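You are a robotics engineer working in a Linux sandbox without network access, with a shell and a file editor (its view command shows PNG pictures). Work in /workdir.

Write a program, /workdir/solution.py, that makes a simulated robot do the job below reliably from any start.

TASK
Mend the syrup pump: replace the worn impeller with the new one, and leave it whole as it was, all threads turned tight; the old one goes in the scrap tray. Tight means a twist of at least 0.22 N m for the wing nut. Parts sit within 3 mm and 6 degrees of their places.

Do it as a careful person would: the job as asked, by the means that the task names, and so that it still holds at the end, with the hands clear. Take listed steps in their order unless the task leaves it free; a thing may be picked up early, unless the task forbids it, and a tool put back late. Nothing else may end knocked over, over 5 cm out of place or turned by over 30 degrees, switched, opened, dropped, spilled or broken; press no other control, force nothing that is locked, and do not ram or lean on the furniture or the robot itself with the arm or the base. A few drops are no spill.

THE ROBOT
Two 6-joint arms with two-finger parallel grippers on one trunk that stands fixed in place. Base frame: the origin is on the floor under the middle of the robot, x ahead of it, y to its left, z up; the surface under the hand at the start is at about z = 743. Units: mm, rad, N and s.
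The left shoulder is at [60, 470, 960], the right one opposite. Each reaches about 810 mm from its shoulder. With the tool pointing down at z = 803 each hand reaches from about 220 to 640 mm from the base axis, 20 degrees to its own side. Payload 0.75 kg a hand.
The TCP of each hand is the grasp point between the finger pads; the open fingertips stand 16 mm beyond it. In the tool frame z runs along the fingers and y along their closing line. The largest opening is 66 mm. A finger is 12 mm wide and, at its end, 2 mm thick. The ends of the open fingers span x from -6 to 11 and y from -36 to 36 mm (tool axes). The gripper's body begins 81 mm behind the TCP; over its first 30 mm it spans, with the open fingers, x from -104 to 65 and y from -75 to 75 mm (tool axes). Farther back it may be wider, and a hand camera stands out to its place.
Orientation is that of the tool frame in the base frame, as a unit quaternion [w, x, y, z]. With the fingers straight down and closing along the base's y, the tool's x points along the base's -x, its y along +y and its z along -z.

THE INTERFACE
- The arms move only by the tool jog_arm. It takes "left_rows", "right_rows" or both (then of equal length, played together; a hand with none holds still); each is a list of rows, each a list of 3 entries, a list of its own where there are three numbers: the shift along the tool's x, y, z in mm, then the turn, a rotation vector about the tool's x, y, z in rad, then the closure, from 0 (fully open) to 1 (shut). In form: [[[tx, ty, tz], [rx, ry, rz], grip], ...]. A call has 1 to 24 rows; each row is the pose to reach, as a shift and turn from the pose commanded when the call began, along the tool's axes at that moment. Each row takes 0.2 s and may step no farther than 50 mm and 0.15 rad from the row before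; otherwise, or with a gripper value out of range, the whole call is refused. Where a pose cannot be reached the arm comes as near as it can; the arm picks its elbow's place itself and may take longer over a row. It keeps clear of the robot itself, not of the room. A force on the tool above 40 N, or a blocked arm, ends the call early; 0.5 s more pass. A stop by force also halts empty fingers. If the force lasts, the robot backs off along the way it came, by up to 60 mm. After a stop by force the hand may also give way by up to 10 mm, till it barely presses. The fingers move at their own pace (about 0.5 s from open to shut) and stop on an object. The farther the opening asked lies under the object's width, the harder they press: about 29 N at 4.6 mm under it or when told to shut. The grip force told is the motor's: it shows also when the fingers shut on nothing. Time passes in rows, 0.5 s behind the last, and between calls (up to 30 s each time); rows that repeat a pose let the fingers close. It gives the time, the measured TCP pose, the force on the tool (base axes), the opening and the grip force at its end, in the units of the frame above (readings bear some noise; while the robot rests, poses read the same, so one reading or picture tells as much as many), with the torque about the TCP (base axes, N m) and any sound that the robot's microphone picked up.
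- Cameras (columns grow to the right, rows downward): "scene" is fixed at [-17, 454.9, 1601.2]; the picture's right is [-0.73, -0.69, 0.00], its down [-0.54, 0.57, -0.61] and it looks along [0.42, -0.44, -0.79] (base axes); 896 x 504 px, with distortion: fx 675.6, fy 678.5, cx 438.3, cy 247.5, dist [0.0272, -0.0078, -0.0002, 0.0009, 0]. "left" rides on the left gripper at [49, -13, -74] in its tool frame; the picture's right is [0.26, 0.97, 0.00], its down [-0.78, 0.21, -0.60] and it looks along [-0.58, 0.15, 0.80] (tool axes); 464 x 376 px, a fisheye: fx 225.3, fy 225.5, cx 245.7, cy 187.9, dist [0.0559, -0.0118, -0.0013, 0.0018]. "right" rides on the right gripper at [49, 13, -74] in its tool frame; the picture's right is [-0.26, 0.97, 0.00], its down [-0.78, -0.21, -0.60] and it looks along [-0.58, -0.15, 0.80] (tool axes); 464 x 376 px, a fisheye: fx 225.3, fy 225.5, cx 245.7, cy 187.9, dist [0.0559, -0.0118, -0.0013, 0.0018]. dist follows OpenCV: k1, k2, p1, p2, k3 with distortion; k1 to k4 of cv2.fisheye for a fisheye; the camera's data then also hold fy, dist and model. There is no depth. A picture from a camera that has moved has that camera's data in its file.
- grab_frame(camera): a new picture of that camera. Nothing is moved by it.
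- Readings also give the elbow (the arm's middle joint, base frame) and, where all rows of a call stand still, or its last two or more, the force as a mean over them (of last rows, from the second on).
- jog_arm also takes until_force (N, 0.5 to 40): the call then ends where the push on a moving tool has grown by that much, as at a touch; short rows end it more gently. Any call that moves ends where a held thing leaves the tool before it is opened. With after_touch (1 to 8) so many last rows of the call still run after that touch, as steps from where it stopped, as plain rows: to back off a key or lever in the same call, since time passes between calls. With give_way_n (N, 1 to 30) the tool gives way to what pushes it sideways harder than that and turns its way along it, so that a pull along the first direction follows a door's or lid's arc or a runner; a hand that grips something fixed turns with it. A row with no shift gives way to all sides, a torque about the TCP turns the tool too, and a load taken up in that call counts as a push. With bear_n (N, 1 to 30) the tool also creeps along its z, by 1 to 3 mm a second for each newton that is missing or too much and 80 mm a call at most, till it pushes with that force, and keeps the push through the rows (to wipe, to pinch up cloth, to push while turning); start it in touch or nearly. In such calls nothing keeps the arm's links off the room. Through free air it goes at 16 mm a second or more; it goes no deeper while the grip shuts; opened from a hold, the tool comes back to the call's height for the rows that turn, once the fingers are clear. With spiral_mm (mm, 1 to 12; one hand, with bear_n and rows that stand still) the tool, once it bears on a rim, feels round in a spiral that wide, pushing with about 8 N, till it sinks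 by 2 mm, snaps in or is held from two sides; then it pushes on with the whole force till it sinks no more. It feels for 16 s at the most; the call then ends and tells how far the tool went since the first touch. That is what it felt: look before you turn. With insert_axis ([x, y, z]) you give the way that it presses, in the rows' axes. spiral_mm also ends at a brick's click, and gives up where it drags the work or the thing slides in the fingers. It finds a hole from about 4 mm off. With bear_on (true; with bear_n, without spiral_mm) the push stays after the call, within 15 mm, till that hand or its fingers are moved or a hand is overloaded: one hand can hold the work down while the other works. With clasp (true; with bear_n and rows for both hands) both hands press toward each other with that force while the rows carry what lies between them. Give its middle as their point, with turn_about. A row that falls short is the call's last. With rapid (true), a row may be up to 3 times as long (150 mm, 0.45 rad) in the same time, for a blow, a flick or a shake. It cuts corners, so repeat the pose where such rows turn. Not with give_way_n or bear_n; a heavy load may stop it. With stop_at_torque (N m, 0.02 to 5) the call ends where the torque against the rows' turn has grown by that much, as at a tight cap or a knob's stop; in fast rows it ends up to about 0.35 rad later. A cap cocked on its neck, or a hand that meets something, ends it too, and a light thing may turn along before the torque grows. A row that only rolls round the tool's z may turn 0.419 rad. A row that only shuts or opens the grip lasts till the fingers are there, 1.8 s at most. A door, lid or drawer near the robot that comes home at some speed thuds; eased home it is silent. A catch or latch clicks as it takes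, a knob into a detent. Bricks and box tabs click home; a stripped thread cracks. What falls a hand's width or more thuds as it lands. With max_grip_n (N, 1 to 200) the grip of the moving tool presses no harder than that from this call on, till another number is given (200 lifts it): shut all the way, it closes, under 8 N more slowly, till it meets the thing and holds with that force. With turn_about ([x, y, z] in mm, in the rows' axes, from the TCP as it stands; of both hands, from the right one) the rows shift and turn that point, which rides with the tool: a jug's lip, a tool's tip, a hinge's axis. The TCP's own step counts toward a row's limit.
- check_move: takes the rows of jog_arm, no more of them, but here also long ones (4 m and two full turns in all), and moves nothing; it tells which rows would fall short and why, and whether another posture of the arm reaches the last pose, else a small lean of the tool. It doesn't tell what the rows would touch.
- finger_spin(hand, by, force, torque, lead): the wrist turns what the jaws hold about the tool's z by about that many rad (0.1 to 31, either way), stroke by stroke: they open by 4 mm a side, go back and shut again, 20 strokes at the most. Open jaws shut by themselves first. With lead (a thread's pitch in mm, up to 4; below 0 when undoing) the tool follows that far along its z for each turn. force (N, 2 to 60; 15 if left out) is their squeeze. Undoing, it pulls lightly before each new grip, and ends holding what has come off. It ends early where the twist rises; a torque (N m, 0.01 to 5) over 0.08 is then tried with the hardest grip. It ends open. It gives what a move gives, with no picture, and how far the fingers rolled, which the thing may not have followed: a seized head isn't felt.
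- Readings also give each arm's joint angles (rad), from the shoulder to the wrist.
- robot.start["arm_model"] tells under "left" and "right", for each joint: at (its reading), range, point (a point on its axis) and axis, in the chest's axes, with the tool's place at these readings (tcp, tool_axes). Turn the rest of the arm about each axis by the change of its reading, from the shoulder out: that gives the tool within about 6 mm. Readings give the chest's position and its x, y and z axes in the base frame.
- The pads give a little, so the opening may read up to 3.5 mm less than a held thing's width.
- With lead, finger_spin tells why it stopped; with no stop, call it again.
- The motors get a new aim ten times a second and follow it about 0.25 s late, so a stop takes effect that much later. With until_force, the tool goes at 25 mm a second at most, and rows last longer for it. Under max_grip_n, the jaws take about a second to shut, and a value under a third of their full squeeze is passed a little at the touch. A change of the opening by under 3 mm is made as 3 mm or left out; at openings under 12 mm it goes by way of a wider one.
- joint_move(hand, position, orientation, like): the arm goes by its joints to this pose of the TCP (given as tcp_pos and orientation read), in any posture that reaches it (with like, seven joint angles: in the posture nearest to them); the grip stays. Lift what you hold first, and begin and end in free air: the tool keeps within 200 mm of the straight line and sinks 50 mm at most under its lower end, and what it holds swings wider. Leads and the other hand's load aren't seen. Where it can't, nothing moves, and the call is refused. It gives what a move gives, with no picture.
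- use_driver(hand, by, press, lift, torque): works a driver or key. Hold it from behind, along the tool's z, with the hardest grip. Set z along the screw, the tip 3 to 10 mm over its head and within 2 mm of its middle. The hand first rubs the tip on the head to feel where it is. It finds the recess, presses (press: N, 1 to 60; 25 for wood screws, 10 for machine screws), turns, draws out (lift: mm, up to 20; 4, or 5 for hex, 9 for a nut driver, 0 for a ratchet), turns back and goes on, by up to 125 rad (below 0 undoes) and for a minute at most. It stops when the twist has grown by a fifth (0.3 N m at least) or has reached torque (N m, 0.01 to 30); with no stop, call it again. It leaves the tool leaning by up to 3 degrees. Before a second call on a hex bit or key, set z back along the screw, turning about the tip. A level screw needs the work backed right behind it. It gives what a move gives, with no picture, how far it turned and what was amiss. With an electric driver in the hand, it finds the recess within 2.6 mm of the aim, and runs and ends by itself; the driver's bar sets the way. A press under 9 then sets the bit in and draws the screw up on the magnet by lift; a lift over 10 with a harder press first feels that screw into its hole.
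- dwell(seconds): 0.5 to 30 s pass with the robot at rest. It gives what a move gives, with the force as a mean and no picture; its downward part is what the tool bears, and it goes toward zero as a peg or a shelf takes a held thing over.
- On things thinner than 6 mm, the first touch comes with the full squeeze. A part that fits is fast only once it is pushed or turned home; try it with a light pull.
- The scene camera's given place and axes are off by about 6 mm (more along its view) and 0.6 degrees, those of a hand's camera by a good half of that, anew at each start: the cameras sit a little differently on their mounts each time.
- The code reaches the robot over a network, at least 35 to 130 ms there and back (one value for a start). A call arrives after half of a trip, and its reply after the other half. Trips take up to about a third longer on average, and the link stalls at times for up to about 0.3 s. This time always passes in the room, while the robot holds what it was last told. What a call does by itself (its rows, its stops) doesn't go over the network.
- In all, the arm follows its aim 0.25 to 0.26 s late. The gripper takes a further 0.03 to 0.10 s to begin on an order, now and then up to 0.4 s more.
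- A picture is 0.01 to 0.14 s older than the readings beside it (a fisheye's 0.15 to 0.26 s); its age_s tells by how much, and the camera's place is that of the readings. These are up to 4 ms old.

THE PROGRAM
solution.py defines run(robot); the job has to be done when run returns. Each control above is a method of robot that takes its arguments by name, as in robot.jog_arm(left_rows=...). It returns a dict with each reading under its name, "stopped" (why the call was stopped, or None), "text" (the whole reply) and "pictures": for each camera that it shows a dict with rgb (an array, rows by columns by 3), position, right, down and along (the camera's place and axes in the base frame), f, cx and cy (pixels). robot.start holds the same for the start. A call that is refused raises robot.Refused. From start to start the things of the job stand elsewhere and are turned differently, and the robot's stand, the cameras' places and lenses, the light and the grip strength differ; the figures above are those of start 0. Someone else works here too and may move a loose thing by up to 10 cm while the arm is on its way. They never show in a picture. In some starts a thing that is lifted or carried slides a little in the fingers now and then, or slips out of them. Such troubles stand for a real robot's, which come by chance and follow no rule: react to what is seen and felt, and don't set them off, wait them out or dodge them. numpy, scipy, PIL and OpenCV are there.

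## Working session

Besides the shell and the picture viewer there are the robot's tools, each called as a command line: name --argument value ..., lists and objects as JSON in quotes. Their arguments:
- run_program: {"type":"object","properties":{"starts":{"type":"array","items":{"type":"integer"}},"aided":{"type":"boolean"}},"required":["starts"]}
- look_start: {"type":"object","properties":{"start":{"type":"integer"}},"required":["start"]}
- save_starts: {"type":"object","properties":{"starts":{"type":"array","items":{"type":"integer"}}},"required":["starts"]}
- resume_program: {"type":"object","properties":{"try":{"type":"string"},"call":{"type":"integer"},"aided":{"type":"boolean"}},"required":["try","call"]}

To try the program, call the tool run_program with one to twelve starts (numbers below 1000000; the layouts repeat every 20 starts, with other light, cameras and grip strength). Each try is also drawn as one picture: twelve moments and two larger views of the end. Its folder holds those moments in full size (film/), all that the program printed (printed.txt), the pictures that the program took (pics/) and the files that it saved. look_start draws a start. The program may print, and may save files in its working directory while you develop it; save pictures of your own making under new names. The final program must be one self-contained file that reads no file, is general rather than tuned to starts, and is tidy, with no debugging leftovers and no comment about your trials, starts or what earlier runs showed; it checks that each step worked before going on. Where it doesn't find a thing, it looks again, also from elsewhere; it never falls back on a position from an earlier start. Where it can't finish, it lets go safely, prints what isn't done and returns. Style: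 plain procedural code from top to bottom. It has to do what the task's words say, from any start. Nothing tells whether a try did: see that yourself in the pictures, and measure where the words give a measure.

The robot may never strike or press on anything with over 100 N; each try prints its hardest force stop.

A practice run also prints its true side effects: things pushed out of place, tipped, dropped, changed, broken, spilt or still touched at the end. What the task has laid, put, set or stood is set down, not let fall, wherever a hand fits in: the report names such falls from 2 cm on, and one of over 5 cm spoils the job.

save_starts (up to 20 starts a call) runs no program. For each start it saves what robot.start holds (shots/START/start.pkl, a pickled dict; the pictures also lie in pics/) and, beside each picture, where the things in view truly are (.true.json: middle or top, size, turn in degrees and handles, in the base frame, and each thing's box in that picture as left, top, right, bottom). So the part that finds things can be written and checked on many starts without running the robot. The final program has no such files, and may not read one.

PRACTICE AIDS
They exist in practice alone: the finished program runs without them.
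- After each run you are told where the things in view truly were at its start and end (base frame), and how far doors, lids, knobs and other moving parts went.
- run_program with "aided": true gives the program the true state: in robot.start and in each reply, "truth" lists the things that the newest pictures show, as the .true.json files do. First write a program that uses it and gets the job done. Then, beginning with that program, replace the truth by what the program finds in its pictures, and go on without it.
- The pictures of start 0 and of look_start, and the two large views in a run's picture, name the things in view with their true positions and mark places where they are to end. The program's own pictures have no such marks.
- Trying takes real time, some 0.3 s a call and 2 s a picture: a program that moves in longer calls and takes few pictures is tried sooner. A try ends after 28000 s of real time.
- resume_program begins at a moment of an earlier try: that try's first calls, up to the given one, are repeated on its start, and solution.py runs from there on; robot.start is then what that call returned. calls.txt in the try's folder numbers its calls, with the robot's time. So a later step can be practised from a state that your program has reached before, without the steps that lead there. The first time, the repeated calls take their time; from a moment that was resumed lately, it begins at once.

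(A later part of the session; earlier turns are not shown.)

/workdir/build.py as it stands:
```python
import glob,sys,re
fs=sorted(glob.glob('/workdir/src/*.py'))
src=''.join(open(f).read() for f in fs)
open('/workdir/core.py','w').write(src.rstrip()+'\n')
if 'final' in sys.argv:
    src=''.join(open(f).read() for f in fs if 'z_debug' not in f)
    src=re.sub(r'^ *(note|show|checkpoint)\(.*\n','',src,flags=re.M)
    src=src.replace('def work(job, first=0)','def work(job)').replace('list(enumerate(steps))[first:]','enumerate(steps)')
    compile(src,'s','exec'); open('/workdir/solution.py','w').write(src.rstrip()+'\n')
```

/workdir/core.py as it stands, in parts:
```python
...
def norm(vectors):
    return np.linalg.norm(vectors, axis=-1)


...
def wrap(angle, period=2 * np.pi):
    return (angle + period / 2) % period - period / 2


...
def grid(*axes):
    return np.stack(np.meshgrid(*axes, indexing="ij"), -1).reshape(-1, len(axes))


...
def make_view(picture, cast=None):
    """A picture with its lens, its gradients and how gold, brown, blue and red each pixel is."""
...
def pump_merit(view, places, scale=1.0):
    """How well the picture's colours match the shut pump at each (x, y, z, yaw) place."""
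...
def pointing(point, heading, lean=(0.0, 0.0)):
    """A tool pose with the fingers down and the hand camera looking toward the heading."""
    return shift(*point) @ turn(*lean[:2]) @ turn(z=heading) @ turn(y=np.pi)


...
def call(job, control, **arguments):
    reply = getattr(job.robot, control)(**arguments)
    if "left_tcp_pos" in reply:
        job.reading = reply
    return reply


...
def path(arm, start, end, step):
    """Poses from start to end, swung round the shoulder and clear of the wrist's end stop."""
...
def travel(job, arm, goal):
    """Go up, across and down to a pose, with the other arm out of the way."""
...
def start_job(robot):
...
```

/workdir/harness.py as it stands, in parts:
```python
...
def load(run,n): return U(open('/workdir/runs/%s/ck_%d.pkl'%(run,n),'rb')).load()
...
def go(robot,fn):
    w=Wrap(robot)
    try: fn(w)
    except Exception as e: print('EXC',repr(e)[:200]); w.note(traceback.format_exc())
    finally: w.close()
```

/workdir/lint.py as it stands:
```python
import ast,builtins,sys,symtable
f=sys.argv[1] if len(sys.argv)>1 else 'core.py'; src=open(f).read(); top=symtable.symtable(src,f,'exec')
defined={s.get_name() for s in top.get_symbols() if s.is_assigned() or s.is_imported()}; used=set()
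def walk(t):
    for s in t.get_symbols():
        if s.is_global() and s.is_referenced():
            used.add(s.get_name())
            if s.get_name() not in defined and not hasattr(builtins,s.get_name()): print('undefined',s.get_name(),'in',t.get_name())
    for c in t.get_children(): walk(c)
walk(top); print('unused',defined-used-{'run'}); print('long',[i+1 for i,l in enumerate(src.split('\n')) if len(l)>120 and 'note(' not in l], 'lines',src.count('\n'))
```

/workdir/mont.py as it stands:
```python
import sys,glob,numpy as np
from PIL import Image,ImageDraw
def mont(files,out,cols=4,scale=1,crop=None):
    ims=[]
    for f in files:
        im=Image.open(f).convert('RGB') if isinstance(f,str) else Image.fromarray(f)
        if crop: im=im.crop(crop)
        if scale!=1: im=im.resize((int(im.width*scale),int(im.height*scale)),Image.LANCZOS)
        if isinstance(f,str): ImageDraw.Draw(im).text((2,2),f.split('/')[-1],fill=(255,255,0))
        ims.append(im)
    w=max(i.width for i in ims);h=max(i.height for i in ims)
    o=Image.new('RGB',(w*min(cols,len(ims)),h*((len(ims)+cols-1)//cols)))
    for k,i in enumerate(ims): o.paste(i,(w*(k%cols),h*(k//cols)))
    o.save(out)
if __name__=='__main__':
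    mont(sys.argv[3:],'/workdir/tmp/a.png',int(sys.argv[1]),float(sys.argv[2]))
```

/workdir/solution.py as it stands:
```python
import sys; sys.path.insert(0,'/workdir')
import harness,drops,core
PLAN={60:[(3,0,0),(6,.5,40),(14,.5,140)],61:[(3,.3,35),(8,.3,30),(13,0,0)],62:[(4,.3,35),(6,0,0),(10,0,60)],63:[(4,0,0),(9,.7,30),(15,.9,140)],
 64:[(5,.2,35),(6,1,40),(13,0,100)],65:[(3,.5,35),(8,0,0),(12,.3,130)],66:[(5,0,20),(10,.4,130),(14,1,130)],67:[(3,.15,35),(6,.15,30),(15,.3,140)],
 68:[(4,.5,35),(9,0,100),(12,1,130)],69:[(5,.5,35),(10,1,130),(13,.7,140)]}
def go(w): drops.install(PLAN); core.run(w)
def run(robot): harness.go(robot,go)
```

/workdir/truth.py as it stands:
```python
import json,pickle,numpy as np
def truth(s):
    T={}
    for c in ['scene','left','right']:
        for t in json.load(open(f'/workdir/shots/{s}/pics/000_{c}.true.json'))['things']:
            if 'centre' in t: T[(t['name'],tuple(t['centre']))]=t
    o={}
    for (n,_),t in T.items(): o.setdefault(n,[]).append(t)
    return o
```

```bash
cd /workdir && python build.py final && python lint.py solution.py; grep -n "note(\|show(\|checkpoint\|open(\|import " solution.py; wc -l solution.py; cp solution.py tmp/final_v2.py; tail -32 solution.py
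```

```text
unused {'VANE'}
long [] lines 1785
7:from types import SimpleNamespace
9:import cv2
10:import numpy as np
11:from scipy.optimize import least_squares
12:from scipy.spatial import ConvexHull
13:from scipy.spatial.transform import Rotation
1785 solution.py
            ("take off the cover", take_off_cover),
            ("find the worn impeller", see_worn_impeller),
            ("bring the worn impeller within reach of the tray", pass_worn_impeller),
            ("put the worn impeller in the scrap tray", scrap_worn_impeller),
            ("put the new impeller on the shaft", put_in_impeller),
            ("press the new impeller home", press_impeller_home),
            ("put the cover on", put_on_cover),
            *[("turn wing nut %d tight" % k, put_on_nut, nut) for k, nut in enumerate(job.nuts, 1)],
            ("see that the pump is whole", check_pump)]


def work(job):
    steps = list_steps(job)
    for k, (name, step, *arguments) in enumerate(steps):
        trouble = persist(job, step, *arguments)
        if trouble:
            print("Gave up: %s. Not done: %s." % (trouble, "; ".join(rest[0] for rest in steps[k:])))
            persist(job, recover)
            break
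    for step in (put_aside, park):
        for arm in job.arms:
            persist(job, step, arm)


def run(robot):
    job = start_job(robot)
    job.nuts = [make_part("wing nut", NUT, 7.5, 14.6, np.pi, stud, 8) for stud in STUDS]
    job.cover = make_part("cover", COVER, 20, 34, 2 * np.pi / 3, COVER_SEAT, 16)
    job.worn = make_part("worn impeller", IMPELLER, 37.5, 21, np.pi / 3, IMPELLER_SEAT, 28)
    job.new = make_part("new impeller", IMPELLER, 37.5, 21, np.pi / 3, IMPELLER_SEAT, 28, seated=False)
    job.parts = [*job.nuts, job.cover, job.worn, job.new]
    work(job)
```

run_program --starts '[72,73,74,75,76,77,78,79,80,81,82,83]'

```text
start 72: the program ran to its end; ended at 1245 s after 797 calls; force stops 0; side effects: none; picture: runs/036_start72/film.png
truly, at the start (base frame, mm): syrup pump middle [387.0, -183.0, 803.0], turned -151.0 degrees; new impeller middle [431.0, -503.0, 777.0], turned 106.0 degrees; pump cover middle [370.0, -153.0, 858.0], turned -151.0 degrees; wing nut middle [392.0, -193.0, 860.0], turned -151.0 degrees; wing nut middle [394.0, -91.0, 860.0], turned -151.0 degrees; wing nut middle [305.0, -140.0, 860.0], turned -151.0 degrees; scrap tray top [428.0, 70.0, 752.0], turned -78.0 degrees; scrap tray middle [428.0, 70.0, 761.0], turned -78.0 degrees; spares board middle [373.0, -554.0, 752.0], turned -99.0 degrees; drip insert middle [372.0, 310.0, 761.0], turned -86.0 degrees
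truly, at the end (base frame, mm): syrup pump middle [387.0, -183.0, 803.0], turned -151.0 degrees; pump cover middle [370.0, -154.0, 858.0], turned -151.0 degrees; wing nut middle [392.0, -193.0, 860.0], turned -180.0 degrees; wing nut middle [394.0, -91.0, 860.0], turned -178.0 degrees; wing nut middle [305.0, -141.0, 860.0], turned -167.0 degrees; worn impeller middle [435.0, 69.0, 774.0], turned -122.0 degrees; scrap tray top [428.0, 70.0, 752.0], turned -78.0 degrees; spares board middle [373.0, -554.0, 752.0], turned -99.0 degrees; drip insert middle [372.0, 310.0, 761.0], turned -86.0 degrees

start 73: the program ran to its end; ended at 1251 s after 773 calls; force stops 0; side effects: none; picture: runs/036_start73/film.png
truly, at the start (base frame, mm): syrup pump middle [324.0, -250.0, 800.0], turned -115.0 degrees; new impeller middle [356.0, -638.0, 775.0], turned -104.0 degrees; pump cover middle [293.0, -236.0, 856.0], turned -115.0 degrees; wing nut middle [335.0, -255.0, 858.0], turned -115.0 degrees; wing nut middle [275.0, -171.0, 859.0], turned 61.0 degrees; wing nut middle [232.0, -264.0, 859.0], turned -162.0 degrees; scrap tray top [515.0, 13.0, 749.0], turned -91.0 degrees; drip insert middle [343.0, 305.0, 756.0], turned -87.0 degrees; spares board middle [349.0, -567.0, 749.0], turned -96.0 degrees; pump leaflet middle [692.0, -316.0, 871.0], turned -92.0 degrees
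truly, at the end (base frame, mm): syrup pump middle [324.0, -251.0, 800.0], turned -115.0 degrees; new impeller middle [281.0, -230.0, 834.0], turned 5.0 degrees; pump cover middle [293.0, -236.0, 855.0], turned -115.0 degrees; wing nut middle [334.0, -255.0, 858.0], turned -67.0 degrees; wing nut middle [275.0, -171.0, 858.0], turned 144.0 degrees; wing nut middle [232.0, -264.0, 858.0], turned -61.0 degrees; worn impeller middle [528.0, 14.0, 771.0], turned -97.0 degrees; scrap tray top [516.0, 13.0, 749.0], turned -91.0 degrees; spares board middle [349.0, -567.0, 749.0], turned -96.0 degrees; drip insert middle [343.0, 305.0, 756.0], turned -87.0 degrees

start 74: the program ran to its end; ended at 1349 s after 785 calls; force stops 0; side effects: none; picture: runs/036_start74/film.png
truly, at the start (base frame, mm): syrup pump middle [420.0, -49.0, 800.0], turned -76.0 degrees; new impeller middle [503.0, -293.0, 774.0], turned 58.0 degrees; pump cover middle [387.0, -57.0, 856.0], turned -76.0 degrees; wing nut middle [432.0, -46.0, 861.0], turned 173.0 degrees; wing nut middle [332.0, -17.0, 860.0], turned 172.0 degrees; wing nut middle [357.0, -118.0, 861.0], turned -130.0 degrees; scrap tray top [428.0, 162.0, 748.0], turned -111.0 degrees; scrap tray middle [428.0, 162.0, 757.0], turned -111.0 degrees; spares board middle [412.0, -302.0, 748.0], turned -80.0 degrees; drip insert middle [292.0, 414.0, 757.0], turned -78.0 degrees; pump leaflet middle [752.0, -147.0, 883.0], turned -89.0 degrees; deli cup middle [692.0, 213.0, 783.0], turned 5.0 degrees
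truly, at the end (base frame, mm): syrup pump middle [420.0, -49.0, 800.0], turned -76.0 degrees; pump cover middle [386.0, -57.0, 856.0], turned -76.0 degrees; wing nut middle [431.0, -46.0, 859.0], turned 52.0 degrees; wing nut middle [331.0, -18.0, 859.0], turned 63.0 degrees; wing nut middle [357.0, -118.0, 859.0], turned 59.0 degrees; worn impeller middle [433.0, 162.0, 770.0], turned -56.0 degrees; scrap tray top [431.0, 160.0, 748.0], turned -111.0 degrees; spares board middle [412.0, -302.0, 748.0], turned -80.0 degrees

start 75: the program ran to its end; ended at 1328 s after 811 calls; force stops 0; side effects: none; picture: runs/036_start75/film.png
truly, at the start (base frame, mm): syrup pump middle [343.0, -161.0, 789.0], turned -126.0 degrees; new impeller middle [314.0, -487.0, 761.0], turned 3.0 degrees; pump cover middle [314.0, -139.0, 848.0], turned -126.0 degrees; wing nut middle [353.0, -168.0, 852.0], turned 163.0 degrees; wing nut middle [309.0, -68.0, 852.0], turned 146.0 degrees; wing nut middle [244.0, -157.0, 851.0], turned -126.0 degrees; scrap tray top [445.0, 79.0, 734.0], turned -74.0 degrees; scrap tray middle [445.0, 79.0, 742.0], turned -74.0 degrees; pump leaflet middle [652.0, -319.0, 865.0], turned -94.0 degrees; drip insert middle [357.0, 319.0, 742.0], turned -88.0 degrees; spares board middle [340.0, -546.0, 734.0], turned -91.0 degrees
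truly, at the end (base frame, mm): syrup pump middle [343.0, -161.0, 789.0], turned -126.0 degrees; new impeller middle [302.0, -131.0, 825.0], turned 54.0 degrees; pump cover middle [313.0, -139.0, 848.0], turned -126.0 degrees; wing nut middle [353.0, -168.0, 851.0], turned 119.0 degrees; wing nut middle [309.0, -68.0, 851.0], turned 131.0 degrees; wing nut middle [244.0, -157.0, 851.0], turned 105.0 degrees; worn impeller middle [455.0, 80.0, 757.0], turned -102.0 degrees; scrap tray top [445.0, 79.0, 734.0], turned -74.0 degrees; spares board middle [340.0, -546.0, 734.0], turned -91.0 degrees; drip insert middle [357.0, 319.0, 742.0], turned -88.0 degrees

start 76: the program ran to its end; ended at 689 s after 426 calls; force stops 5, the hardest at 49 N; side effects: none; picture: runs/036_start76/film.png
truly, at the start (base frame, mm): syrup pump middle [357.0, -81.0, 792.0], turned -88.0 degrees; new impeller middle [310.0, -363.0, 765.0], turned 54.0 degrees; pump cover middle [322.0, -82.0, 848.0], turned -88.0 degrees; wing nut middle [369.0, -80.0, 852.0], turned 161.0 degrees; wing nut middle [276.0, -31.0, 851.0], turned -88.0 degrees; wing nut middle [280.0, -136.0, 851.0], turned -88.0 degrees; scrap tray top [352.0, 133.0, 740.0], turned -113.0 degrees; scrap tray middle [352.0, 133.0, 749.0], turned -113.0 degrees; spares board middle [284.0, -331.0, 739.0], turned -89.0 degrees; pump leaflet middle [659.0, -201.0, 874.0], turned -81.0 degrees; drip insert middle [274.0, 410.0, 748.0], turned -85.0 degrees
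truly, at the end (base frame, mm): syrup pump middle [357.0, -81.0, 792.0], turned -88.0 degrees; new impeller middle [310.0, -363.0, 765.0], turned 54.0 degrees; pump cover middle [395.0, -557.0, 751.0], turned -158.0 degrees; wing nut middle [379.0, -274.0, 754.0], turned -155.0 degrees; wing nut middle [395.0, -665.0, 746.0], turned 166.0 degrees; wing nut middle [394.0, -733.0, 746.0], turned 156.0 degrees; worn impeller middle [310.0, -85.0, 847.0], turned -88.0 degrees; scrap tray top [352.0, 133.0, 740.0], turned -113.0 degrees; drip insert middle [274.0, 410.0, 748.0], turned -85.0 degrees; spares board middle [284.0, -331.0, 739.0], turned -89.0 degrees
Gave up: stopped in row 3 (left hand): the force on the tool passed its limit at 40 N (the readings are from after the stop); the commanded pose is now the measured one. Not done: put the worn impeller in the scrap tray; put the new impeller on the shaft; press the new impeller home; put the cover on; turn wing nut 1 tight; turn wing nut 2 tight; turn wing nut 3 tight; see that the pump is whole.

start 77: the program ran to its end; ended at 1592 s after 961 calls; force stops 1, the hardest at 40 N; side effects: none; picture: runs/036_start77/film.png
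truly, at the start (base frame, mm): syrup pump middle [410.0, 72.0, 784.0], turned -109.0 degrees; new impeller middle [432.0, -194.0, 758.0], turned 113.0 degrees; pump cover middle [378.0, 83.0, 838.0], turned -109.0 degrees; wing nut middle [420.0, 69.0, 841.0], turned -109.0 degrees; wing nut middle [354.0, 144.0, 841.0], turned -1.0 degrees; wing nut middle [322.0, 49.0, 842.0], turned -174.0 degrees; scrap tray top [450.0, 300.0, 734.0], turned -72.0 degrees; scrap tray middle [450.0, 300.0, 742.0], turned -72.0 degrees; drip insert middle [294.0, 517.0, 743.0], turned -76.0 degrees; deli cup middle [700.0, 325.0, 767.0], turned 6.0 degrees
truly, at the end (base frame, mm): syrup pump middle [409.0, 72.0, 784.0], turned -109.0 degrees; pump cover middle [377.0, 84.0, 838.0], turned -109.0 degrees; wing nut middle [419.0, 68.0, 841.0], turned 144.0 degrees; wing nut middle [354.0, 144.0, 841.0], turned -41.0 degrees; wing nut middle [321.0, 50.0, 841.0], turned -23.0 degrees; worn impeller middle [457.0, 302.0, 755.0], turned -80.0 degrees; scrap tray top [452.0, 299.0, 734.0], turned -72.0 degrees; drip insert middle [294.0, 517.0, 743.0], turned -76.0 degrees; scrap tray middle [452.0, 299.0, 742.0], turned -72.0 degrees; spares board middle [445.0, -304.0, 734.0], turned -77.0 degrees

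start 78: the program ran to its end; ended at 1350 s after 839 calls; force stops 0; side effects: none; picture: runs/036_start78/film.png
truly, at the start (base frame, mm): syrup pump middle [355.0, -125.0, 797.0], turned -109.0 degrees; new impeller middle [373.0, -353.0, 771.0], turned -153.0 degrees; pump cover middle [323.0, -113.0, 851.0], turned -109.0 degrees; wing nut middle [365.0, -128.0, 855.0], turned 129.0 degrees; wing nut middle [300.0, -52.0, 855.0], turned -157.0 degrees; wing nut middle [266.0, -147.0, 854.0], turned 140.0 degrees; scrap tray top [430.0, 217.0, 746.0], turned -104.0 degrees; scrap tray middle [430.0, 217.0, 755.0], turned -104.0 degrees; spares board middle [417.0, -383.0, 746.0], turned -87.0 degrees
truly, at the end (base frame, mm): syrup pump middle [353.0, -125.0, 797.0], turned -108.0 degrees; new impeller middle [309.0, -110.0, 830.0], turned -108.0 degrees; pump cover middle [322.0, -114.0, 851.0], turned -109.0 degrees; wing nut middle [364.0, -129.0, 854.0], turned 65.0 degrees; wing nut middle [265.0, -149.0, 854.0], turned 71.0 degrees; worn impeller middle [435.0, 219.0, 768.0], turned -80.0 degrees; scrap tray top [431.0, 216.0, 746.0], turned -104.0 degrees; drip insert middle [276.0, 430.0, 755.0], turned -77.0 degrees; spares board middle [417.0, -383.0, 746.0], turned -87.0 degrees

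start 79: the program ran to its end; ended at 1306 s after 767 calls; force stops 0; side effects: none; picture: runs/036_start79/film.png
truly, at the start (base frame, mm): syrup pump middle [334.0, 26.0, 795.0], turned -38.0 degrees; new impeller middle [409.0, -337.0, 771.0], turned -160.0 degrees; pump cover middle [314.0, 0.0, 848.0], turned -38.0 degrees; wing nut middle [340.0, 34.0, 851.0], turned -38.0 degrees; wing nut middle [250.0, -3.0, 852.0], turned 178.0 degrees; wing nut middle [327.0, -63.0, 852.0], turned 53.0 degrees; scrap tray top [313.0, 322.0, 747.0], turned -77.0 degrees; pump leaflet middle [671.0, 13.0, 878.0], turned -96.0 degrees; scrap tray middle [313.0, 322.0, 756.0], turned -77.0 degrees; spares board middle [347.0, -368.0, 746.0], turned -92.0 degrees
truly, at the end (base frame, mm): syrup pump middle [334.0, 26.0, 795.0], turned -37.0 degrees; pump cover middle [314.0, -1.0, 848.0], turned -38.0 degrees; wing nut middle [340.0, 34.0, 851.0], turned 69.0 degrees; wing nut middle [250.0, -3.0, 851.0], turned 165.0 degrees; wing nut middle [328.0, -63.0, 851.0], turned -20.0 degrees; worn impeller middle [316.0, 326.0, 767.0], turned -4.0 degrees; scrap tray top [314.0, 321.0, 747.0], turned -77.0 degrees; spares board middle [347.0, -368.0, 746.0], turned -92.0 degrees; scrap tray middle [314.0, 321.0, 756.0], turned -77.0 degrees; red job ticket holder middle [601.0, 509.0, 744.0], turned 5.0 degrees

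start 80: the program ran to its end; ended at 1471 s after 899 calls; force stops 1, the hardest at 40 N; side effects: none; picture: runs/036_start80/film.png
truly, at the start (base frame, mm): syrup pump middle [386.0, 30.0, 802.0], turned -135.0 degrees; new impeller middle [403.0, -369.0, 774.0], turned 15.0 degrees; pump cover middle [360.0, 56.0, 861.0], turned -135.0 degrees; wing nut middle [395.0, 22.0, 864.0], turned 71.0 degrees; wing nut middle [366.0, 127.0, 865.0], turned -155.0 degrees; wing nut middle [289.0, 50.0, 864.0], turned -135.0 degrees; scrap tray top [399.0, 278.0, 747.0], turned -95.0 degrees; scrap tray middle [399.0, 278.0, 755.0], turned -95.0 degrees; drip insert middle [267.0, 508.0, 755.0], turned -80.0 degrees; deli cup middle [657.0, 287.0, 781.0], turned 2.0 degrees; spares board middle [365.0, -323.0, 747.0], turned -79.0 degrees
truly, at the end (base frame, mm): syrup pump middle [386.0, 30.0, 802.0], turned -135.0 degrees; pump cover middle [360.0, 57.0, 861.0], turned -134.0 degrees; wing nut middle [395.0, 22.0, 864.0], turned -100.0 degrees; wing nut middle [366.0, 127.0, 864.0], turned 109.0 degrees; wing nut middle [289.0, 50.0, 864.0], turned 108.0 degrees; worn impeller middle [405.0, 279.0, 770.0], turned -109.0 degrees; scrap tray top [400.0, 277.0, 747.0], turned -95.0 degrees; drip insert middle [267.0, 508.0, 755.0], turned -80.0 degrees; spares board middle [365.0, -323.0, 747.0], turned -79.0 degrees; scrap tray middle [400.0, 277.0, 755.0], turned -95.0 degrees

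start 81: the program ran to its end; ended at 209 s after 138 calls; force stops 0; side effects: none; picture: runs/036_start81/film.png
truly, at the start (base frame, mm): syrup pump middle [300.0, -205.0, 794.0], turned -98.0 degrees; new impeller middle [380.0, -456.0, 770.0], turned 33.0 degrees; pump cover middle [267.0, -201.0, 847.0], turned -98.0 degrees; wing nut middle [311.0, -207.0, 851.0], turned -125.0 degrees; wing nut middle [233.0, -147.0, 850.0], turned -98.0 degrees; wing nut middle [220.0, -244.0, 851.0], turned 121.0 degrees; scrap tray top [393.0, 133.0, 745.0], turned -118.0 degrees; spares board middle [347.0, -439.0, 745.0], turned -97.0 degrees; scrap tray middle [393.0, 133.0, 754.0], turned -118.0 degrees; pump leaflet middle [681.0, -236.0, 880.0], turned -92.0 degrees
truly, at the end (base frame, mm): syrup pump middle [300.0, -205.0, 794.0], turned -98.0 degrees; new impeller middle [380.0, -456.0, 770.0], turned 33.0 degrees; pump cover middle [267.0, -201.0, 847.0], turned -98.0 degrees; wing nut middle [311.0, -207.0, 851.0], turned -125.0 degrees; wing nut middle [233.0, -147.0, 850.0], turned -98.0 degrees; wing nut middle [220.0, -244.0, 851.0], turned 121.0 degrees; scrap tray top [393.0, 133.0, 745.0], turned -118.0 degrees; spares board middle [347.0, -439.0, 745.0], turned -97.0 degrees; drip insert middle [284.0, 371.0, 754.0], turned -84.0 degrees
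Gave up: the right camera doesn't find the pump. Not done: calibrate the right arm; calibrate the left arm; find the new impeller; take off wing nut 1; take off wing nut 2; take off wing nut 3; take off the cover; find the worn impeller; bring the worn impeller within reach of the tray; put the worn impeller in the scrap tray; put the new impeller on the shaft; press the new impeller home; put the cover on; turn wing nut 1 tight; turn wing nut 2 tight; turn wing nut 3 tight; see that the pump is whole.

start 82: the program ran to its end; ended at 1388 s after 838 calls; force stops 0; side effects: none; picture: runs/036_start82/film.png
truly, at the start (base frame, mm): syrup pump middle [384.0, -166.0, 797.0], turned -124.0 degrees; new impeller middle [469.0, -484.0, 771.0], turned -36.0 degrees; pump cover middle [355.0, -146.0, 853.0], turned -124.0 degrees; wing nut middle [393.0, -172.0, 857.0], turned 84.0 degrees; wing nut middle [349.0, -80.0, 857.0], turned -17.0 degrees; wing nut middle [291.0, -164.0, 857.0], turned 95.0 degrees; scrap tray top [419.0, 96.0, 746.0], turned -93.0 degrees; scrap tray middle [419.0, 96.0, 755.0], turned -93.0 degrees; drip insert middle [359.0, 321.0, 754.0], turned -88.0 degrees; deli cup middle [716.0, 50.0, 780.0], turned -6.0 degrees; spares board middle [364.0, -517.0, 746.0], turned -103.0 degrees; pump leaflet middle [698.0, -299.0, 873.0], turned -99.0 degrees
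truly, at the end (base frame, mm): syrup pump middle [384.0, -166.0, 797.0], turned -124.0 degrees; pump cover middle [355.0, -147.0, 853.0], turned -124.0 degrees; wing nut middle [393.0, -172.0, 856.0], turned -70.0 degrees; wing nut middle [349.0, -79.0, 856.0], turned 155.0 degrees; wing nut middle [291.0, -164.0, 856.0], turned -23.0 degrees; worn impeller middle [426.0, 95.0, 768.0], turned 20.0 degrees; scrap tray top [421.0, 94.0, 746.0], turned -93.0 degrees; spares board middle [364.0, -517.0, 746.0], turned -103.0 degrees; drip insert middle [359.0, 321.0, 754.0], turned -88.0 degrees

start 83: the program ran to its end; ended at 1300 s after 824 calls; force stops 1, the hardest at 40 N; side effects: none; picture: runs/036_start83/film.png
truly, at the start (base frame, mm): syrup pump middle [326.0, -62.0, 804.0], turned -115.0 degrees; new impeller middle [358.0, -368.0, 777.0], turned -112.0 degrees; pump cover middle [293.0, -46.0, 861.0], turned -115.0 degrees; wing nut middle [337.0, -67.0, 865.0], turned -130.0 degrees; wing nut middle [276.0, 21.0, 865.0], turned -140.0 degrees; wing nut middle [230.0, -75.0, 866.0], turned -117.0 degrees; scrap tray top [495.0, 141.0, 750.0], turned -70.0 degrees; scrap tray middle [495.0, 141.0, 760.0], turned -70.0 degrees; spares board middle [360.0, -353.0, 751.0], turned -98.0 degrees
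truly, at the end (base frame, mm): syrup pump middle [326.0, -62.0, 804.0], turned -116.0 degrees; pump cover middle [294.0, -45.0, 861.0], turned -116.0 degrees; wing nut middle [337.0, -67.0, 864.0], turned -73.0 degrees; wing nut middle [276.0, 21.0, 864.0], turned 101.0 degrees; wing nut middle [230.0, -75.0, 864.0], turned -75.0 degrees; worn impeller middle [504.0, 144.0, 773.0], turned -86.0 degrees; scrap tray top [497.0, 140.0, 750.0], turned -70.0 degrees; spares board middle [360.0, -353.0, 751.0], turned -98.0 degrees
```

```bash
cd /workdir; ls runs/036_start81 runs/036_start81/pics | head -30; head -c 1500 runs/036_start81/calls.txt; echo; grep -n -i "stop" runs/036_start76/calls.txt | grep -v stop_at | cut -c1-200 | head; tail -5 runs/036_start76/calls.txt | cut -c1-300
```

```text
runs/036_start81:
calls.txt
film
film.png
pics
printed.txt
solution.py

runs/036_start81/pics:
000_left.json
000_left.png
000_right.json
000_right.png
000_scene.json
000_scene.png
009_right.json
009_right.png
011_right.json
011_right.png
012_right.json
012_right.png
015_right.json
015_right.png
017_right.json
017_right.png
020_right.json
020_right.png
022_right.json
022_right.png
025_right.json
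1 8.4 s jog_arm
2 9.2 s jog_arm
3 11.7 s jog_arm
4 13.7 s jog_arm
5 15.7 s jog_arm
6 16.7 s jog_arm
7 16.8 s grab_frame
8 17.9 s jog_arm
9 18.0 s grab_frame
10 18.3 s grab_frame
11 21.8 s jog_arm
12 21.9 s grab_frame
13 24.8 s jog_arm
14 24.9 s grab_frame
15 27.8 s jog_arm
16 27.9 s grab_frame
17 31.7 s jog_arm
18 31.8 s grab_frame
19 34.7 s jog_arm
20 34.8 s grab_frame
21 37.1 s jog_arm
22 37.2 s grab_frame
23 40.4 s jog_arm
24 40.5 s grab_frame
25 44.6 s jog_arm
26 44.7 s grab_frame
27 46.2 s jog_arm
28 47.0 s jog_arm
29 48.2 s jog_arm
30 51.0 s jog_arm
31 53.0 s jog_arm
32 55.0 s jog_arm
33 56.5 s jog_arm
34 56.6 s grab_frame
35 57.8 s jog_arm
36 57.9 s grab_frame
37 58.1 s grab_frame
38 61.7 s jog_arm
39 61.8 s grab_frame
40 64.6 s jog_arm
41 64.7 s grab_frame
42 67.6 s jog_arm
43 67.7 s grab_frame
44 71.5 s jog_arm
45 71.6 s grab_frame
46 74.5 s jog_arm
47 74.6 s grab_frame
48 77.0 s jog_arm
49 77.1 s grab_frame
50 80.3 s jog_arm
51 80.4 s grab_frame
52 84.4 s jog_arm
53 84.5 s grab_frame
54 86.0 s jog_arm
55 86.8 s jog_arm
56 88.0 s jog_arm
57 90.8 s jog_arm
58 92.8 s jog_arm
59 94.8 s jog_arm
60 95.8 s jog_arm
61 95.9 s grab_frame
62 97.1 s jog_arm
63 97.2 s grab_frame
64 97.4 s grab_frame
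65 100.9 s jog_arm
66 101.0 s grab_frame
67 103.9 s jog_arm
68 104.0 s grab_frame
69 106.9 s jog_arm
70 107.0 s grab_frame
71 110.7 s jog_arm
72 110.8 s grab_frame
73 113.7 s jog_arm
74 113.8 s grab_frame
75 116.1 s jog_arm
76 116.2 s grab_frame
77 119.3 s jog_arm
78 119.4 s grab_fra
422 678.1 s jog_arm
423 678.9 s jog_arm
424 681.1 s jog_arm
425 686.5 s jog_arm
426 688.7 s jog_arm
```

View /workdir/runs/036_start81/film.png

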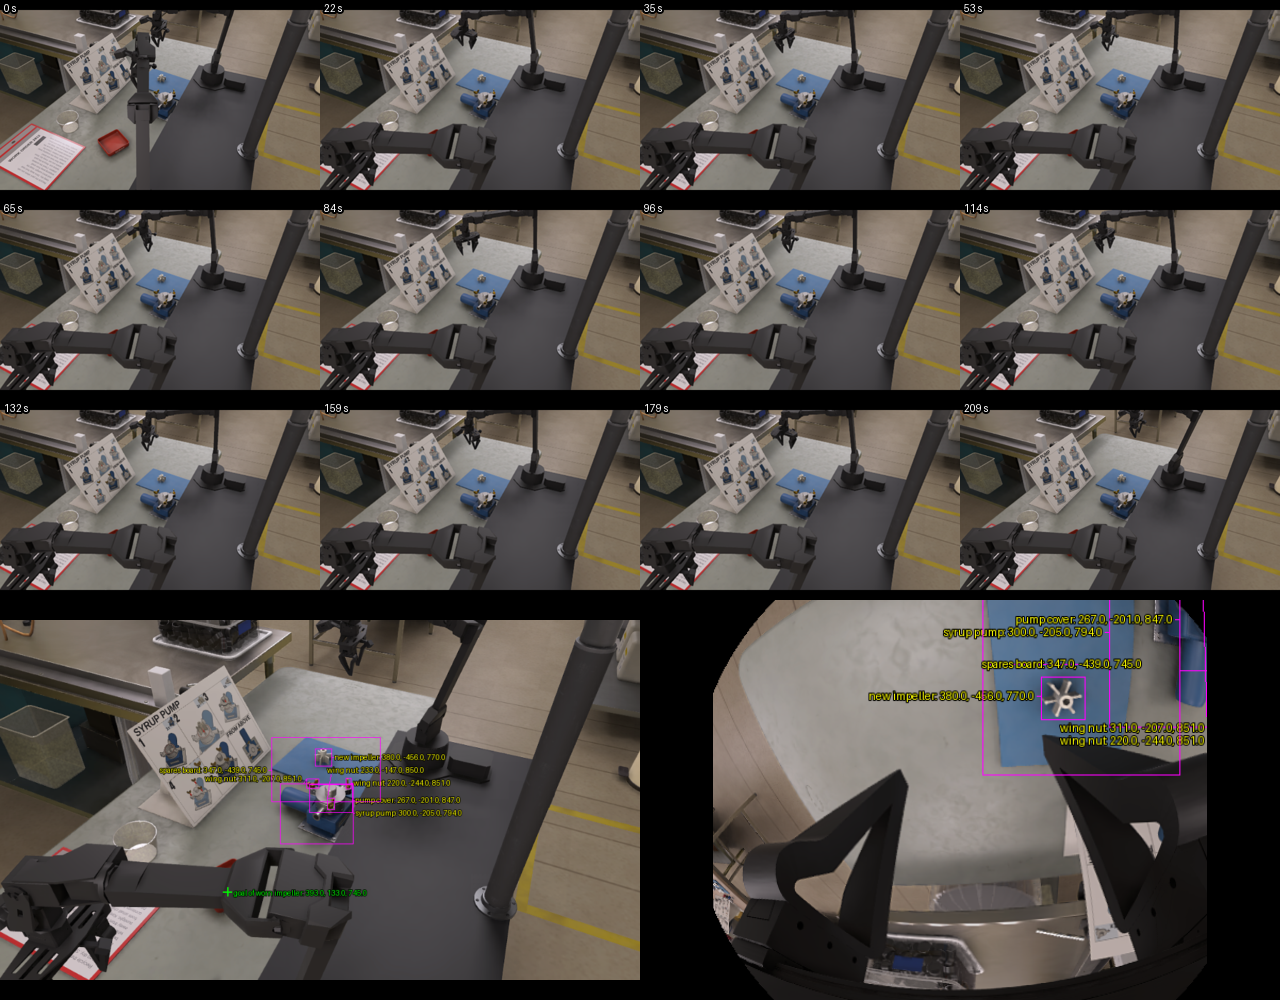

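save_starts --starts '[81,101,121,141,161,113,133,153,103,123,115,135,112,102,122,104,105,106,107,108]'

```text
shots/81: start.pkl, pics/000_scene.true.json, pics/000_right.true.json, pics/000_left.true.json
shots/101: start.pkl, pics/000_scene.true.json, pics/000_right.true.json, pics/000_left.true.json
shots/121: start.pkl, pics/000_scene.true.json, pics/000_right.true.json, pics/000_left.true.json
shots/141: start.pkl, pics/000_scene.true.json, pics/000_right.true.json, pics/000_left.true.json
shots/161: start.pkl, pics/000_scene.true.json, pics/000_right.true.json, pics/000_left.true.json
shots/113: start.pkl, pics/000_scene.true.json, pics/000_right.true.json, pics/000_left.true.json
shots/133: start.pkl, pics/000_scene.true.json, pics/000_right.true.json, pics/000_left.true.json
shots/153: start.pkl, pics/000_scene.true.json, pics/000_right.true.json, pics/000_left.true.json
shots/103: start.pkl, pics/000_scene.true.json, pics/000_right.true.json, pics/000_left.true.json
shots/123: start.pkl, pics/000_scene.true.json, pics/000_right.true.json, pics/000_left.true.json
shots/115: start.pkl, pics/000_scene.true.json, pics/000_right.true.json, pics/000_left.true.json
shots/135: start.pkl, pics/000_scene.true.json, pics/000_right.true.json, pics/000_left.true.json
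shots/112: start.pkl, pics/000_scene.true.json, pics/000_right.true.json, pics/000_left.true.json
shots/102: start.pkl, pics/000_scene.true.json, pics/000_right.true.json, pics/000_left.true.json
shots/122: start.pkl, pics/000_scene.true.json, pics/000_right.true.json, pics/000_left.true.json
shots/104: start.pkl, pics/000_scene.true.json, pics/000_right.true.json, pics/000_left.true.json
shots/105: start.pkl, pics/000_scene.true.json, pics/000_right.true.json, pics/000_left.true.json
shots/106: start.pkl, pics/000_scene.true.json, pics/000_right.true.json, pics/000_left.true.json
shots/107: start.pkl, pics/000_scene.true.json, pics/000_right.true.json, pics/000_left.true.json
shots/108: start.pkl, pics/000_scene.true.json, pics/000_right.true.json, pics/000_left.true.json
```

```bash
cd /workdir && nproc && cat > t10.py <<'E'
import os; os.environ['OMP_NUM_THREADS']='1'; os.environ['OPENBLAS_NUM_THREADS']='1'
from core import *
from truth import truth
import pickle,sys,time
from multiprocessing import Pool
np.set_printoptions(precision=2,suppress=True,linewidth=200)
def true_place(s):
    T=truth(s); p=T['syrup pump'][0]; yaw=np.radians(p['yaw']+90); sc=p['size'][1]/228
    c=np.array(p['centre']); return np.r_[c[:2]-49*sc*np.array([np.cos(yaw),np.sin(yaw)]),p['foot_top_z'][0]+104*sc,yaw]
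def one(s):
    cv2.setNumThreads(1)
    st=pickle.load(open(f'shots/{s}/start.pkl','rb')); t=true_place(s)
    places = grid(np.arange(180, 600, 8), np.arange(-450, 450, 8), [845], np.arange(0, 6.28, 0.14))
    ms={k:pump_merit(make_view(p), places) for k,p in st['pictures'].items()}; m=sum(ms.values())
    near=(norm(places[:,:2]-t[:2])<45)&(abs(wrap(places[:,3]-t[3]))<.3)
    a=np.where(near,m,-9).argmax(); b=np.where(~near,m,-9).argmax()
    return '%3d margin %.2f true %s %s  false %s %s'%(s,m[a]-m[b],np.array([ms[k][a] for k in ms]),(places[a]-t)[:2].round(),np.array([ms[k][b] for k in ms]),np.r_[(places[b]-t)[:2].round(),wrap(places[b,3]-t[3])])
if __name__=='__main__':
    for r in Pool(4).imap(one,sorted(map(int,os.listdir('shots')))): print(r)
E
time python t10.py
```

```text
2
  0 margin 0.85 true [1.42 0.73 0.45] [ 6. -4.]  false [1.27 0.27 0.21] [ 6.   -4.    2.05]
  1 margin 0.06 true [0.27 0.13 0.64] [-42. -11.]  false [0.4  0.13 0.45] [174.    13.    -2.64]
  2 margin 1.24 true [1.47 0.69 1.45] [-4. -7.]  false [0.98 0.21 1.19] [-4.   -7.   -2.05]
  3 margin 1.38 true [1.58 0.62 0.74] [-5. 15.]  false [1.12 0.15 0.3 ] [-5.   15.    2.12]
  4 margin 0.92 true [1.41 1.21 0.22] [6. 9.]  false [ 0.91  1.06 -0.05] [ 6.    9.   -2.13]
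  5 margin 0.91 true [0.84 0.78 0.76] [ -1. -16.]  false [0.49 0.5  0.48] [231.    40.     3.13]
  6 margin 0.84 true [0.68 1.56 1.36] [4. 1.]  false [0.67 1.13 0.96] [ 4.    1.   -2.14]
  7 margin 0.95 true [0.93 1.6  0.53] [-3. -3.]  false [0.79 1.24 0.07] [-3.    5.    2.03]
  8 margin 0.72 true [1.76 1.01 0.6 ] [-3. -9.]  false [1.44 0.76 0.46] [-3.   -9.   -2.14]
  9 margin 1.19 true [1.76 1.31 1.4 ] [ 1. 15.]  false [1.32 0.82 1.14] [ 1.   15.    2.15]
 10 margin 0.52 true [1.38 1.38 0.09] [ -3. -13.]  false [1.   1.04 0.29] [ -3.   -13.    -2.08]
 11 margin 0.87 true [1.34 0.87 0.27] [-0. -9.]  false [0.96 0.38 0.27] [-0.   -9.    2.12]
 12 margin 0.96 true [1.78 1.66 0.97] [-8.  3.]  false [1.26 1.3  0.89] [-8.    3.    2.04]
 13 margin 1.10 true [0.9  2.02 1.06] [20.  4.]  false [0.71 1.53 0.64] [20.    4.   -2.07]
 14 margin 0.72 true [1.62 1.73 0.12] [-9.  3.]  false [ 1.28  1.51 -0.03] [-9.    3.    2.14]
 15 margin 0.69 true [0.58 1.84 0.61] [-1. -7.]  false [0.67 1.36 0.31] [-1.   -7.   -2.15]
 16 margin 1.32 true [1.67 1.66 0.86] [0. 9.]  false [1.18 1.24 0.45] [0.   9.   2.07]
 17 margin 0.66 true [1.14 0.73 1.01] [-9.  7.]  false [1.14 0.46 0.62] [-9.    7.    2.15]
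 18 margin 1.35 true [1.75 1.73 0.74] [-2. -5.]  false [1.28 1.24 0.34] [-2.   -5.    2.15]
 19 margin 1.01 true [0.96 0.53 1.38] [-14.   8.]  false [0.59 0.2  1.06] [-22.     8.     2.17]
 81 margin -0.01 true [ 0.71  0.7  -0.52] [-2.  5.]  false [0.38 0.36 0.16] [ 238.  -227.     2.8]
101 margin 0.23 true [ 1.55  0.15 -0.36] [ 6. 29.]  false [0.43 0.5  0.19] [ 254.  -219.    -2.5]
102 margin 0.56 true [1.01 2.09 0.75] [-12.   9.]  false [1.04 1.59 0.65] [-12.     9.    -2.05]
103 margin 0.83 true [-0.02  0.71  1.67] [-5. 23.]  false [-0.09  0.21  1.4 ] [-5.   23.    1.98]
104 margin 0.64 true [0.75 0.9  0.66] [-2.  9.]  false [0.32 0.84 0.5 ] [-2.    9.    2.05]
105 margin 1.06 true [1.06 1.65 1.09] [ -1. -17.]  false [0.56 1.35 0.84] [ -1.   -17.    -2.03]
106 margin 1.35 true [1.39 1.76 0.77] [4. 1.]  false [0.71 1.41 0.44] [-4.    1.   -2.14]
107 margin 1.07 true [1.42 1.3  0.85] [5. 5.]  false [0.84 1.31 0.36] [ 5.   -3.    2.03]
108 margin 0.38 true [1.9  0.02 0.2 ] [21. 15.]  false [1.59 0.03 0.12] [21.   15.   -2.14]
112 margin 0.99 true [1.52 1.59 1.16] [0. 3.]  false [1.21 1.04 1.03] [ 8.   11.    2.04]
113 margin 0.80 true [0.15 1.36 1.4 ] [12. -4.]  false [0.22 0.89 1.01] [12.   -4.    2.12]
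115 margin 1.23 true [1.77 0.9  1.5 ] [-1. -7.]  false [1.29 0.4  1.25] [-1.   -7.   -2.15]
121 margin 0.46 true [ 1.64  0.37 -0.52] [-2.  5.]  false [0.4  0.29 0.33] [ 246.  -251.     2.8]
122 margin 0.79 true [0.9  1.76 1.05] [-4.  1.]  false [0.66 1.28 0.99] [-4.    1.    2.13]
123 margin 1.26 true [1.49 0.91 0.97] [-5. 23.]  false [1.19 0.44 0.49] [-5.   23.   -2.07]
133 margin 1.31 true [1.77 0.61 1.31] [ 4. -4.]  false [1.28 0.11 0.98] [ 4.   -4.    2.12]
135 margin 1.13 true [1.42 0.89 0.71] [7. 1.]  false [1.26 0.4  0.23] [ 7.    1.   -2.15]
141 margin 0.46 true [ 1.68  0.23 -0.46] [ 6. -3.]  false [0.36 0.39 0.24] [ 270.   -219.      2.94]
153 margin 0.79 true [1.12 1.93 0.  ] [ 20. -12.]  false [0.8  1.46 0.  ] [ 20.   -12.     2.12]
161 margin -0.08 true [ 0.43  0.72 -0.42] [-10.   5.]  false [0.22 0.39 0.2 ] [118.    37.    -2.78]
real	1m3.195s
user	1m42.553s
sys	0m19.382s
```

```bash
cd /workdir && ls runs/036_start76/pics/*.png | tail -12 | xargs -n1 basename | xargs; tail -75 runs/036_start76/calls.txt | awk '{printf "%s:%s%s ", $1,$2,substr($4,1,1)}'; python - <<'E'
import glob,cv2
from mont import mont
fs=sorted(glob.glob('/workdir/runs/036_start76/pics/*.png'))[-3:]
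ims=[cv2.imread(f)[...,::-1] for f in fs]
for f in sorted(glob.glob('/workdir/runs/036_start76/film/*'))[-3:]:
    print(f); ims.append(cv2.resize(cv2.imread(f)[12:388,88:552,::-1],(464,376)))
mont(ims,'/workdir/tmp/b.png',3)
E
```

```text
421_left.png 427_left.png 429_left.png 431_left.png 442_left.png 444_left.png 446_left.png 452_left.png 458_left.png 460_left.png 462_left.png 469_left.png
352:574.3j 353:576.7j 354:579.1j 355:580.1j 356:581.1j 357:583.5j 358:584.5j 359:586.7j 360:587.7j 361:588.7j 362:590.9j 363:594.7j 364:594.8g 365:597.4j 366:597.5g 367:601.9j 368:602.0g 369:604.5j 370:605.5j 371:606.6j 372:607.6j 373:608.6j 374:608.7g 375:609.9j 376:610.9j 377:611.7j 378:613.9j 379:617.7j 380:617.8g 381:620.4j 382:620.5g 383:625.1j 384:625.2g 385:627.4j 386:628.4j 387:629.4j 388:630.4j 389:631.5j 390:632.5j 391:633.3j 392:635.5j 393:639.3j 394:639.4g 395:642.0j 396:642.1g 397:646.7j 398:646.7g 399:648.9j 400:649.9j 401:650.9j 402:651.9j 403:652.9j 404:653.0g 405:654.4j 406:655.4j 407:656.1j 408:658.4j 409:662.2j 410:662.3g 411:664.8j 412:664.9g 413:669.5j 414:669.6g 415:671.7j 416:672.7j 417:673.7j 418:674.7j 419:675.7j 420:675.8g 421:677.1j 422:678.1j 423:678.9j 424:681.1j 425:686.5j 426:688.7j /workdir/runs/036_start76/film/09_464s.png
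/workdir/runs/036_start76/film/10_639s.png
/workdir/runs/036_start76/film/11_689s.png
```

View /workdir/tmp/b.png

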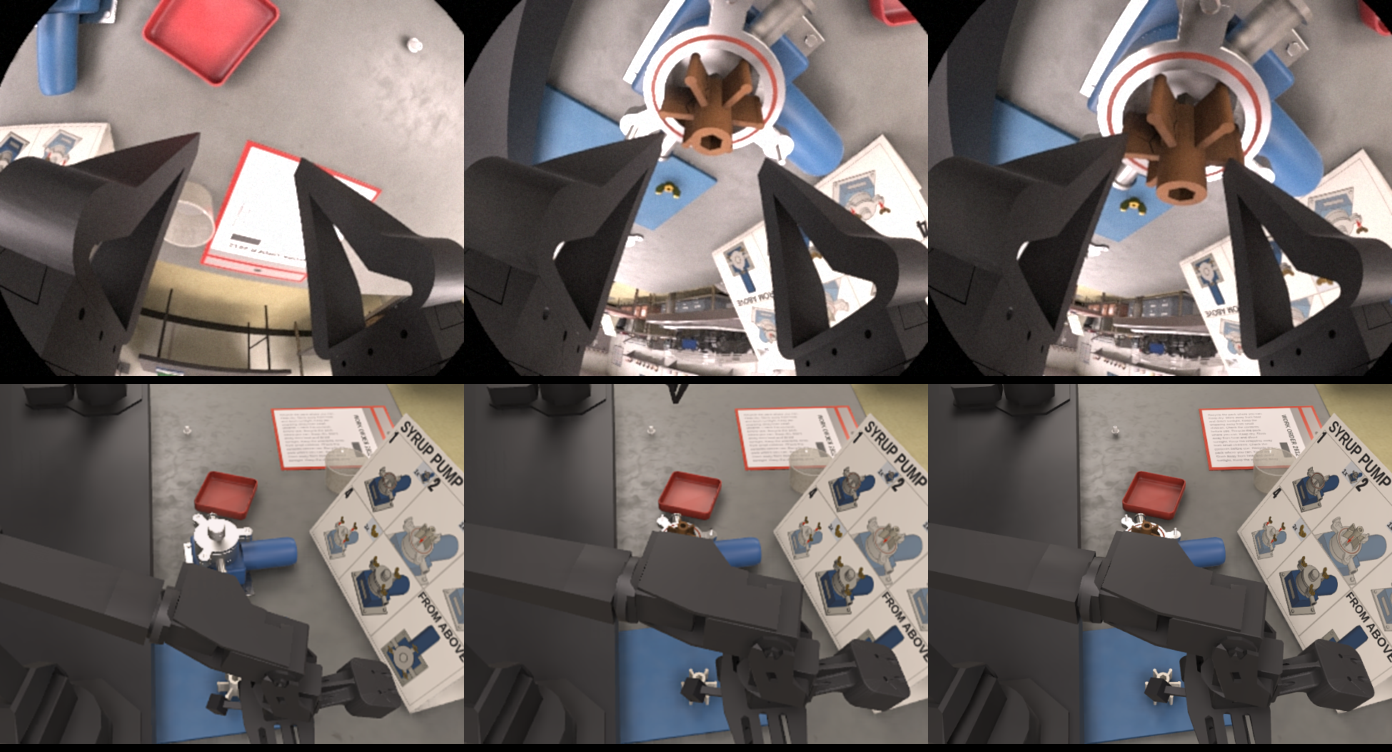

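```bash
cd /workdir && cat > solution.py <<'E'
import sys,os,re; sys.path.insert(0,'/workdir')
import harness,core
from core import *
def locate(w):
    job=start_job(w); arm=job.arms[1]; random=np.random.default_rng(0)
    p=[t for t in w.start['truth'] if t['name']=='syrup pump'][0] if isinstance(w.start['truth'],list) else [t for t in w.start['truth']['things'] if t['name']=='syrup pump'][0]
    yaw=np.radians(p['yaw']+90); sc=p['size'][1]/228; t=np.r_[np.array(p['centre'][:2])-49*sc*np.array([np.cos(yaw),np.sin(yaw)]),0,yaw]
    places = grid(np.arange(180, 600, 8), np.arange(-450, 450, 8), [845], np.arange(0, 6.28, 0.14)); ms=[]
    for y in (30,-120,-270):
        travel(job, arm, pointing([290, y, 1060] + random.uniform(-20, 20, 3), 0.0))
        for c in ('scene','right'): ms.append(pump_merit(make_view(call(job,'grab_frame',camera=c)['pictures'][c]),places))
    ms=np.array(ms); m=ms.sum(0)
    near=(norm(places[:,:2]-t[:2])<45)&(abs(wrap(places[:,3]-t[3]))<.3)
    a=np.where(near,m,-9).argmax(); b=np.where(~near,m,-9).argmax()
    print('margin %.2f'%(m[a]-m[b]),ms[:,a].round(1),np.r_[(places[a]-t)[:2].round(),wrap(places[a,3]-t[3])].round(2),ms[:,b].round(1))
def run(robot):
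    st=int(re.search(r'start(\d+)',os.getcwd())[1])
    harness.go(robot,core.run if st in(76,77,80,83) else locate)
E
python - <<'E'
import pickle
log=pickle.load(open('/workdir/runs/035_start61/log.pkl','rb')); t=log[0][2]['truth']; print(type(t),str(t)[:300])
E
```

```text
<class 'list'> [{'name': 'syrup pump', 'centre': [300.0, -205.0, 794.0], 'size': [151.0, 215.0, 106.0], 'yaw': -98.0, 'tilt': 0, 'foot_top_z': [741.0, 847.0]}, {'name': 'new impeller', 'centre': [380.0, -456.0, 770.0], 'size': [57.0, 50.0, 42.0], 'yaw': 33.0, 'tilt': 0, 'foot_top_z': [749.0, 791.0]}, {'name': 'pum
```

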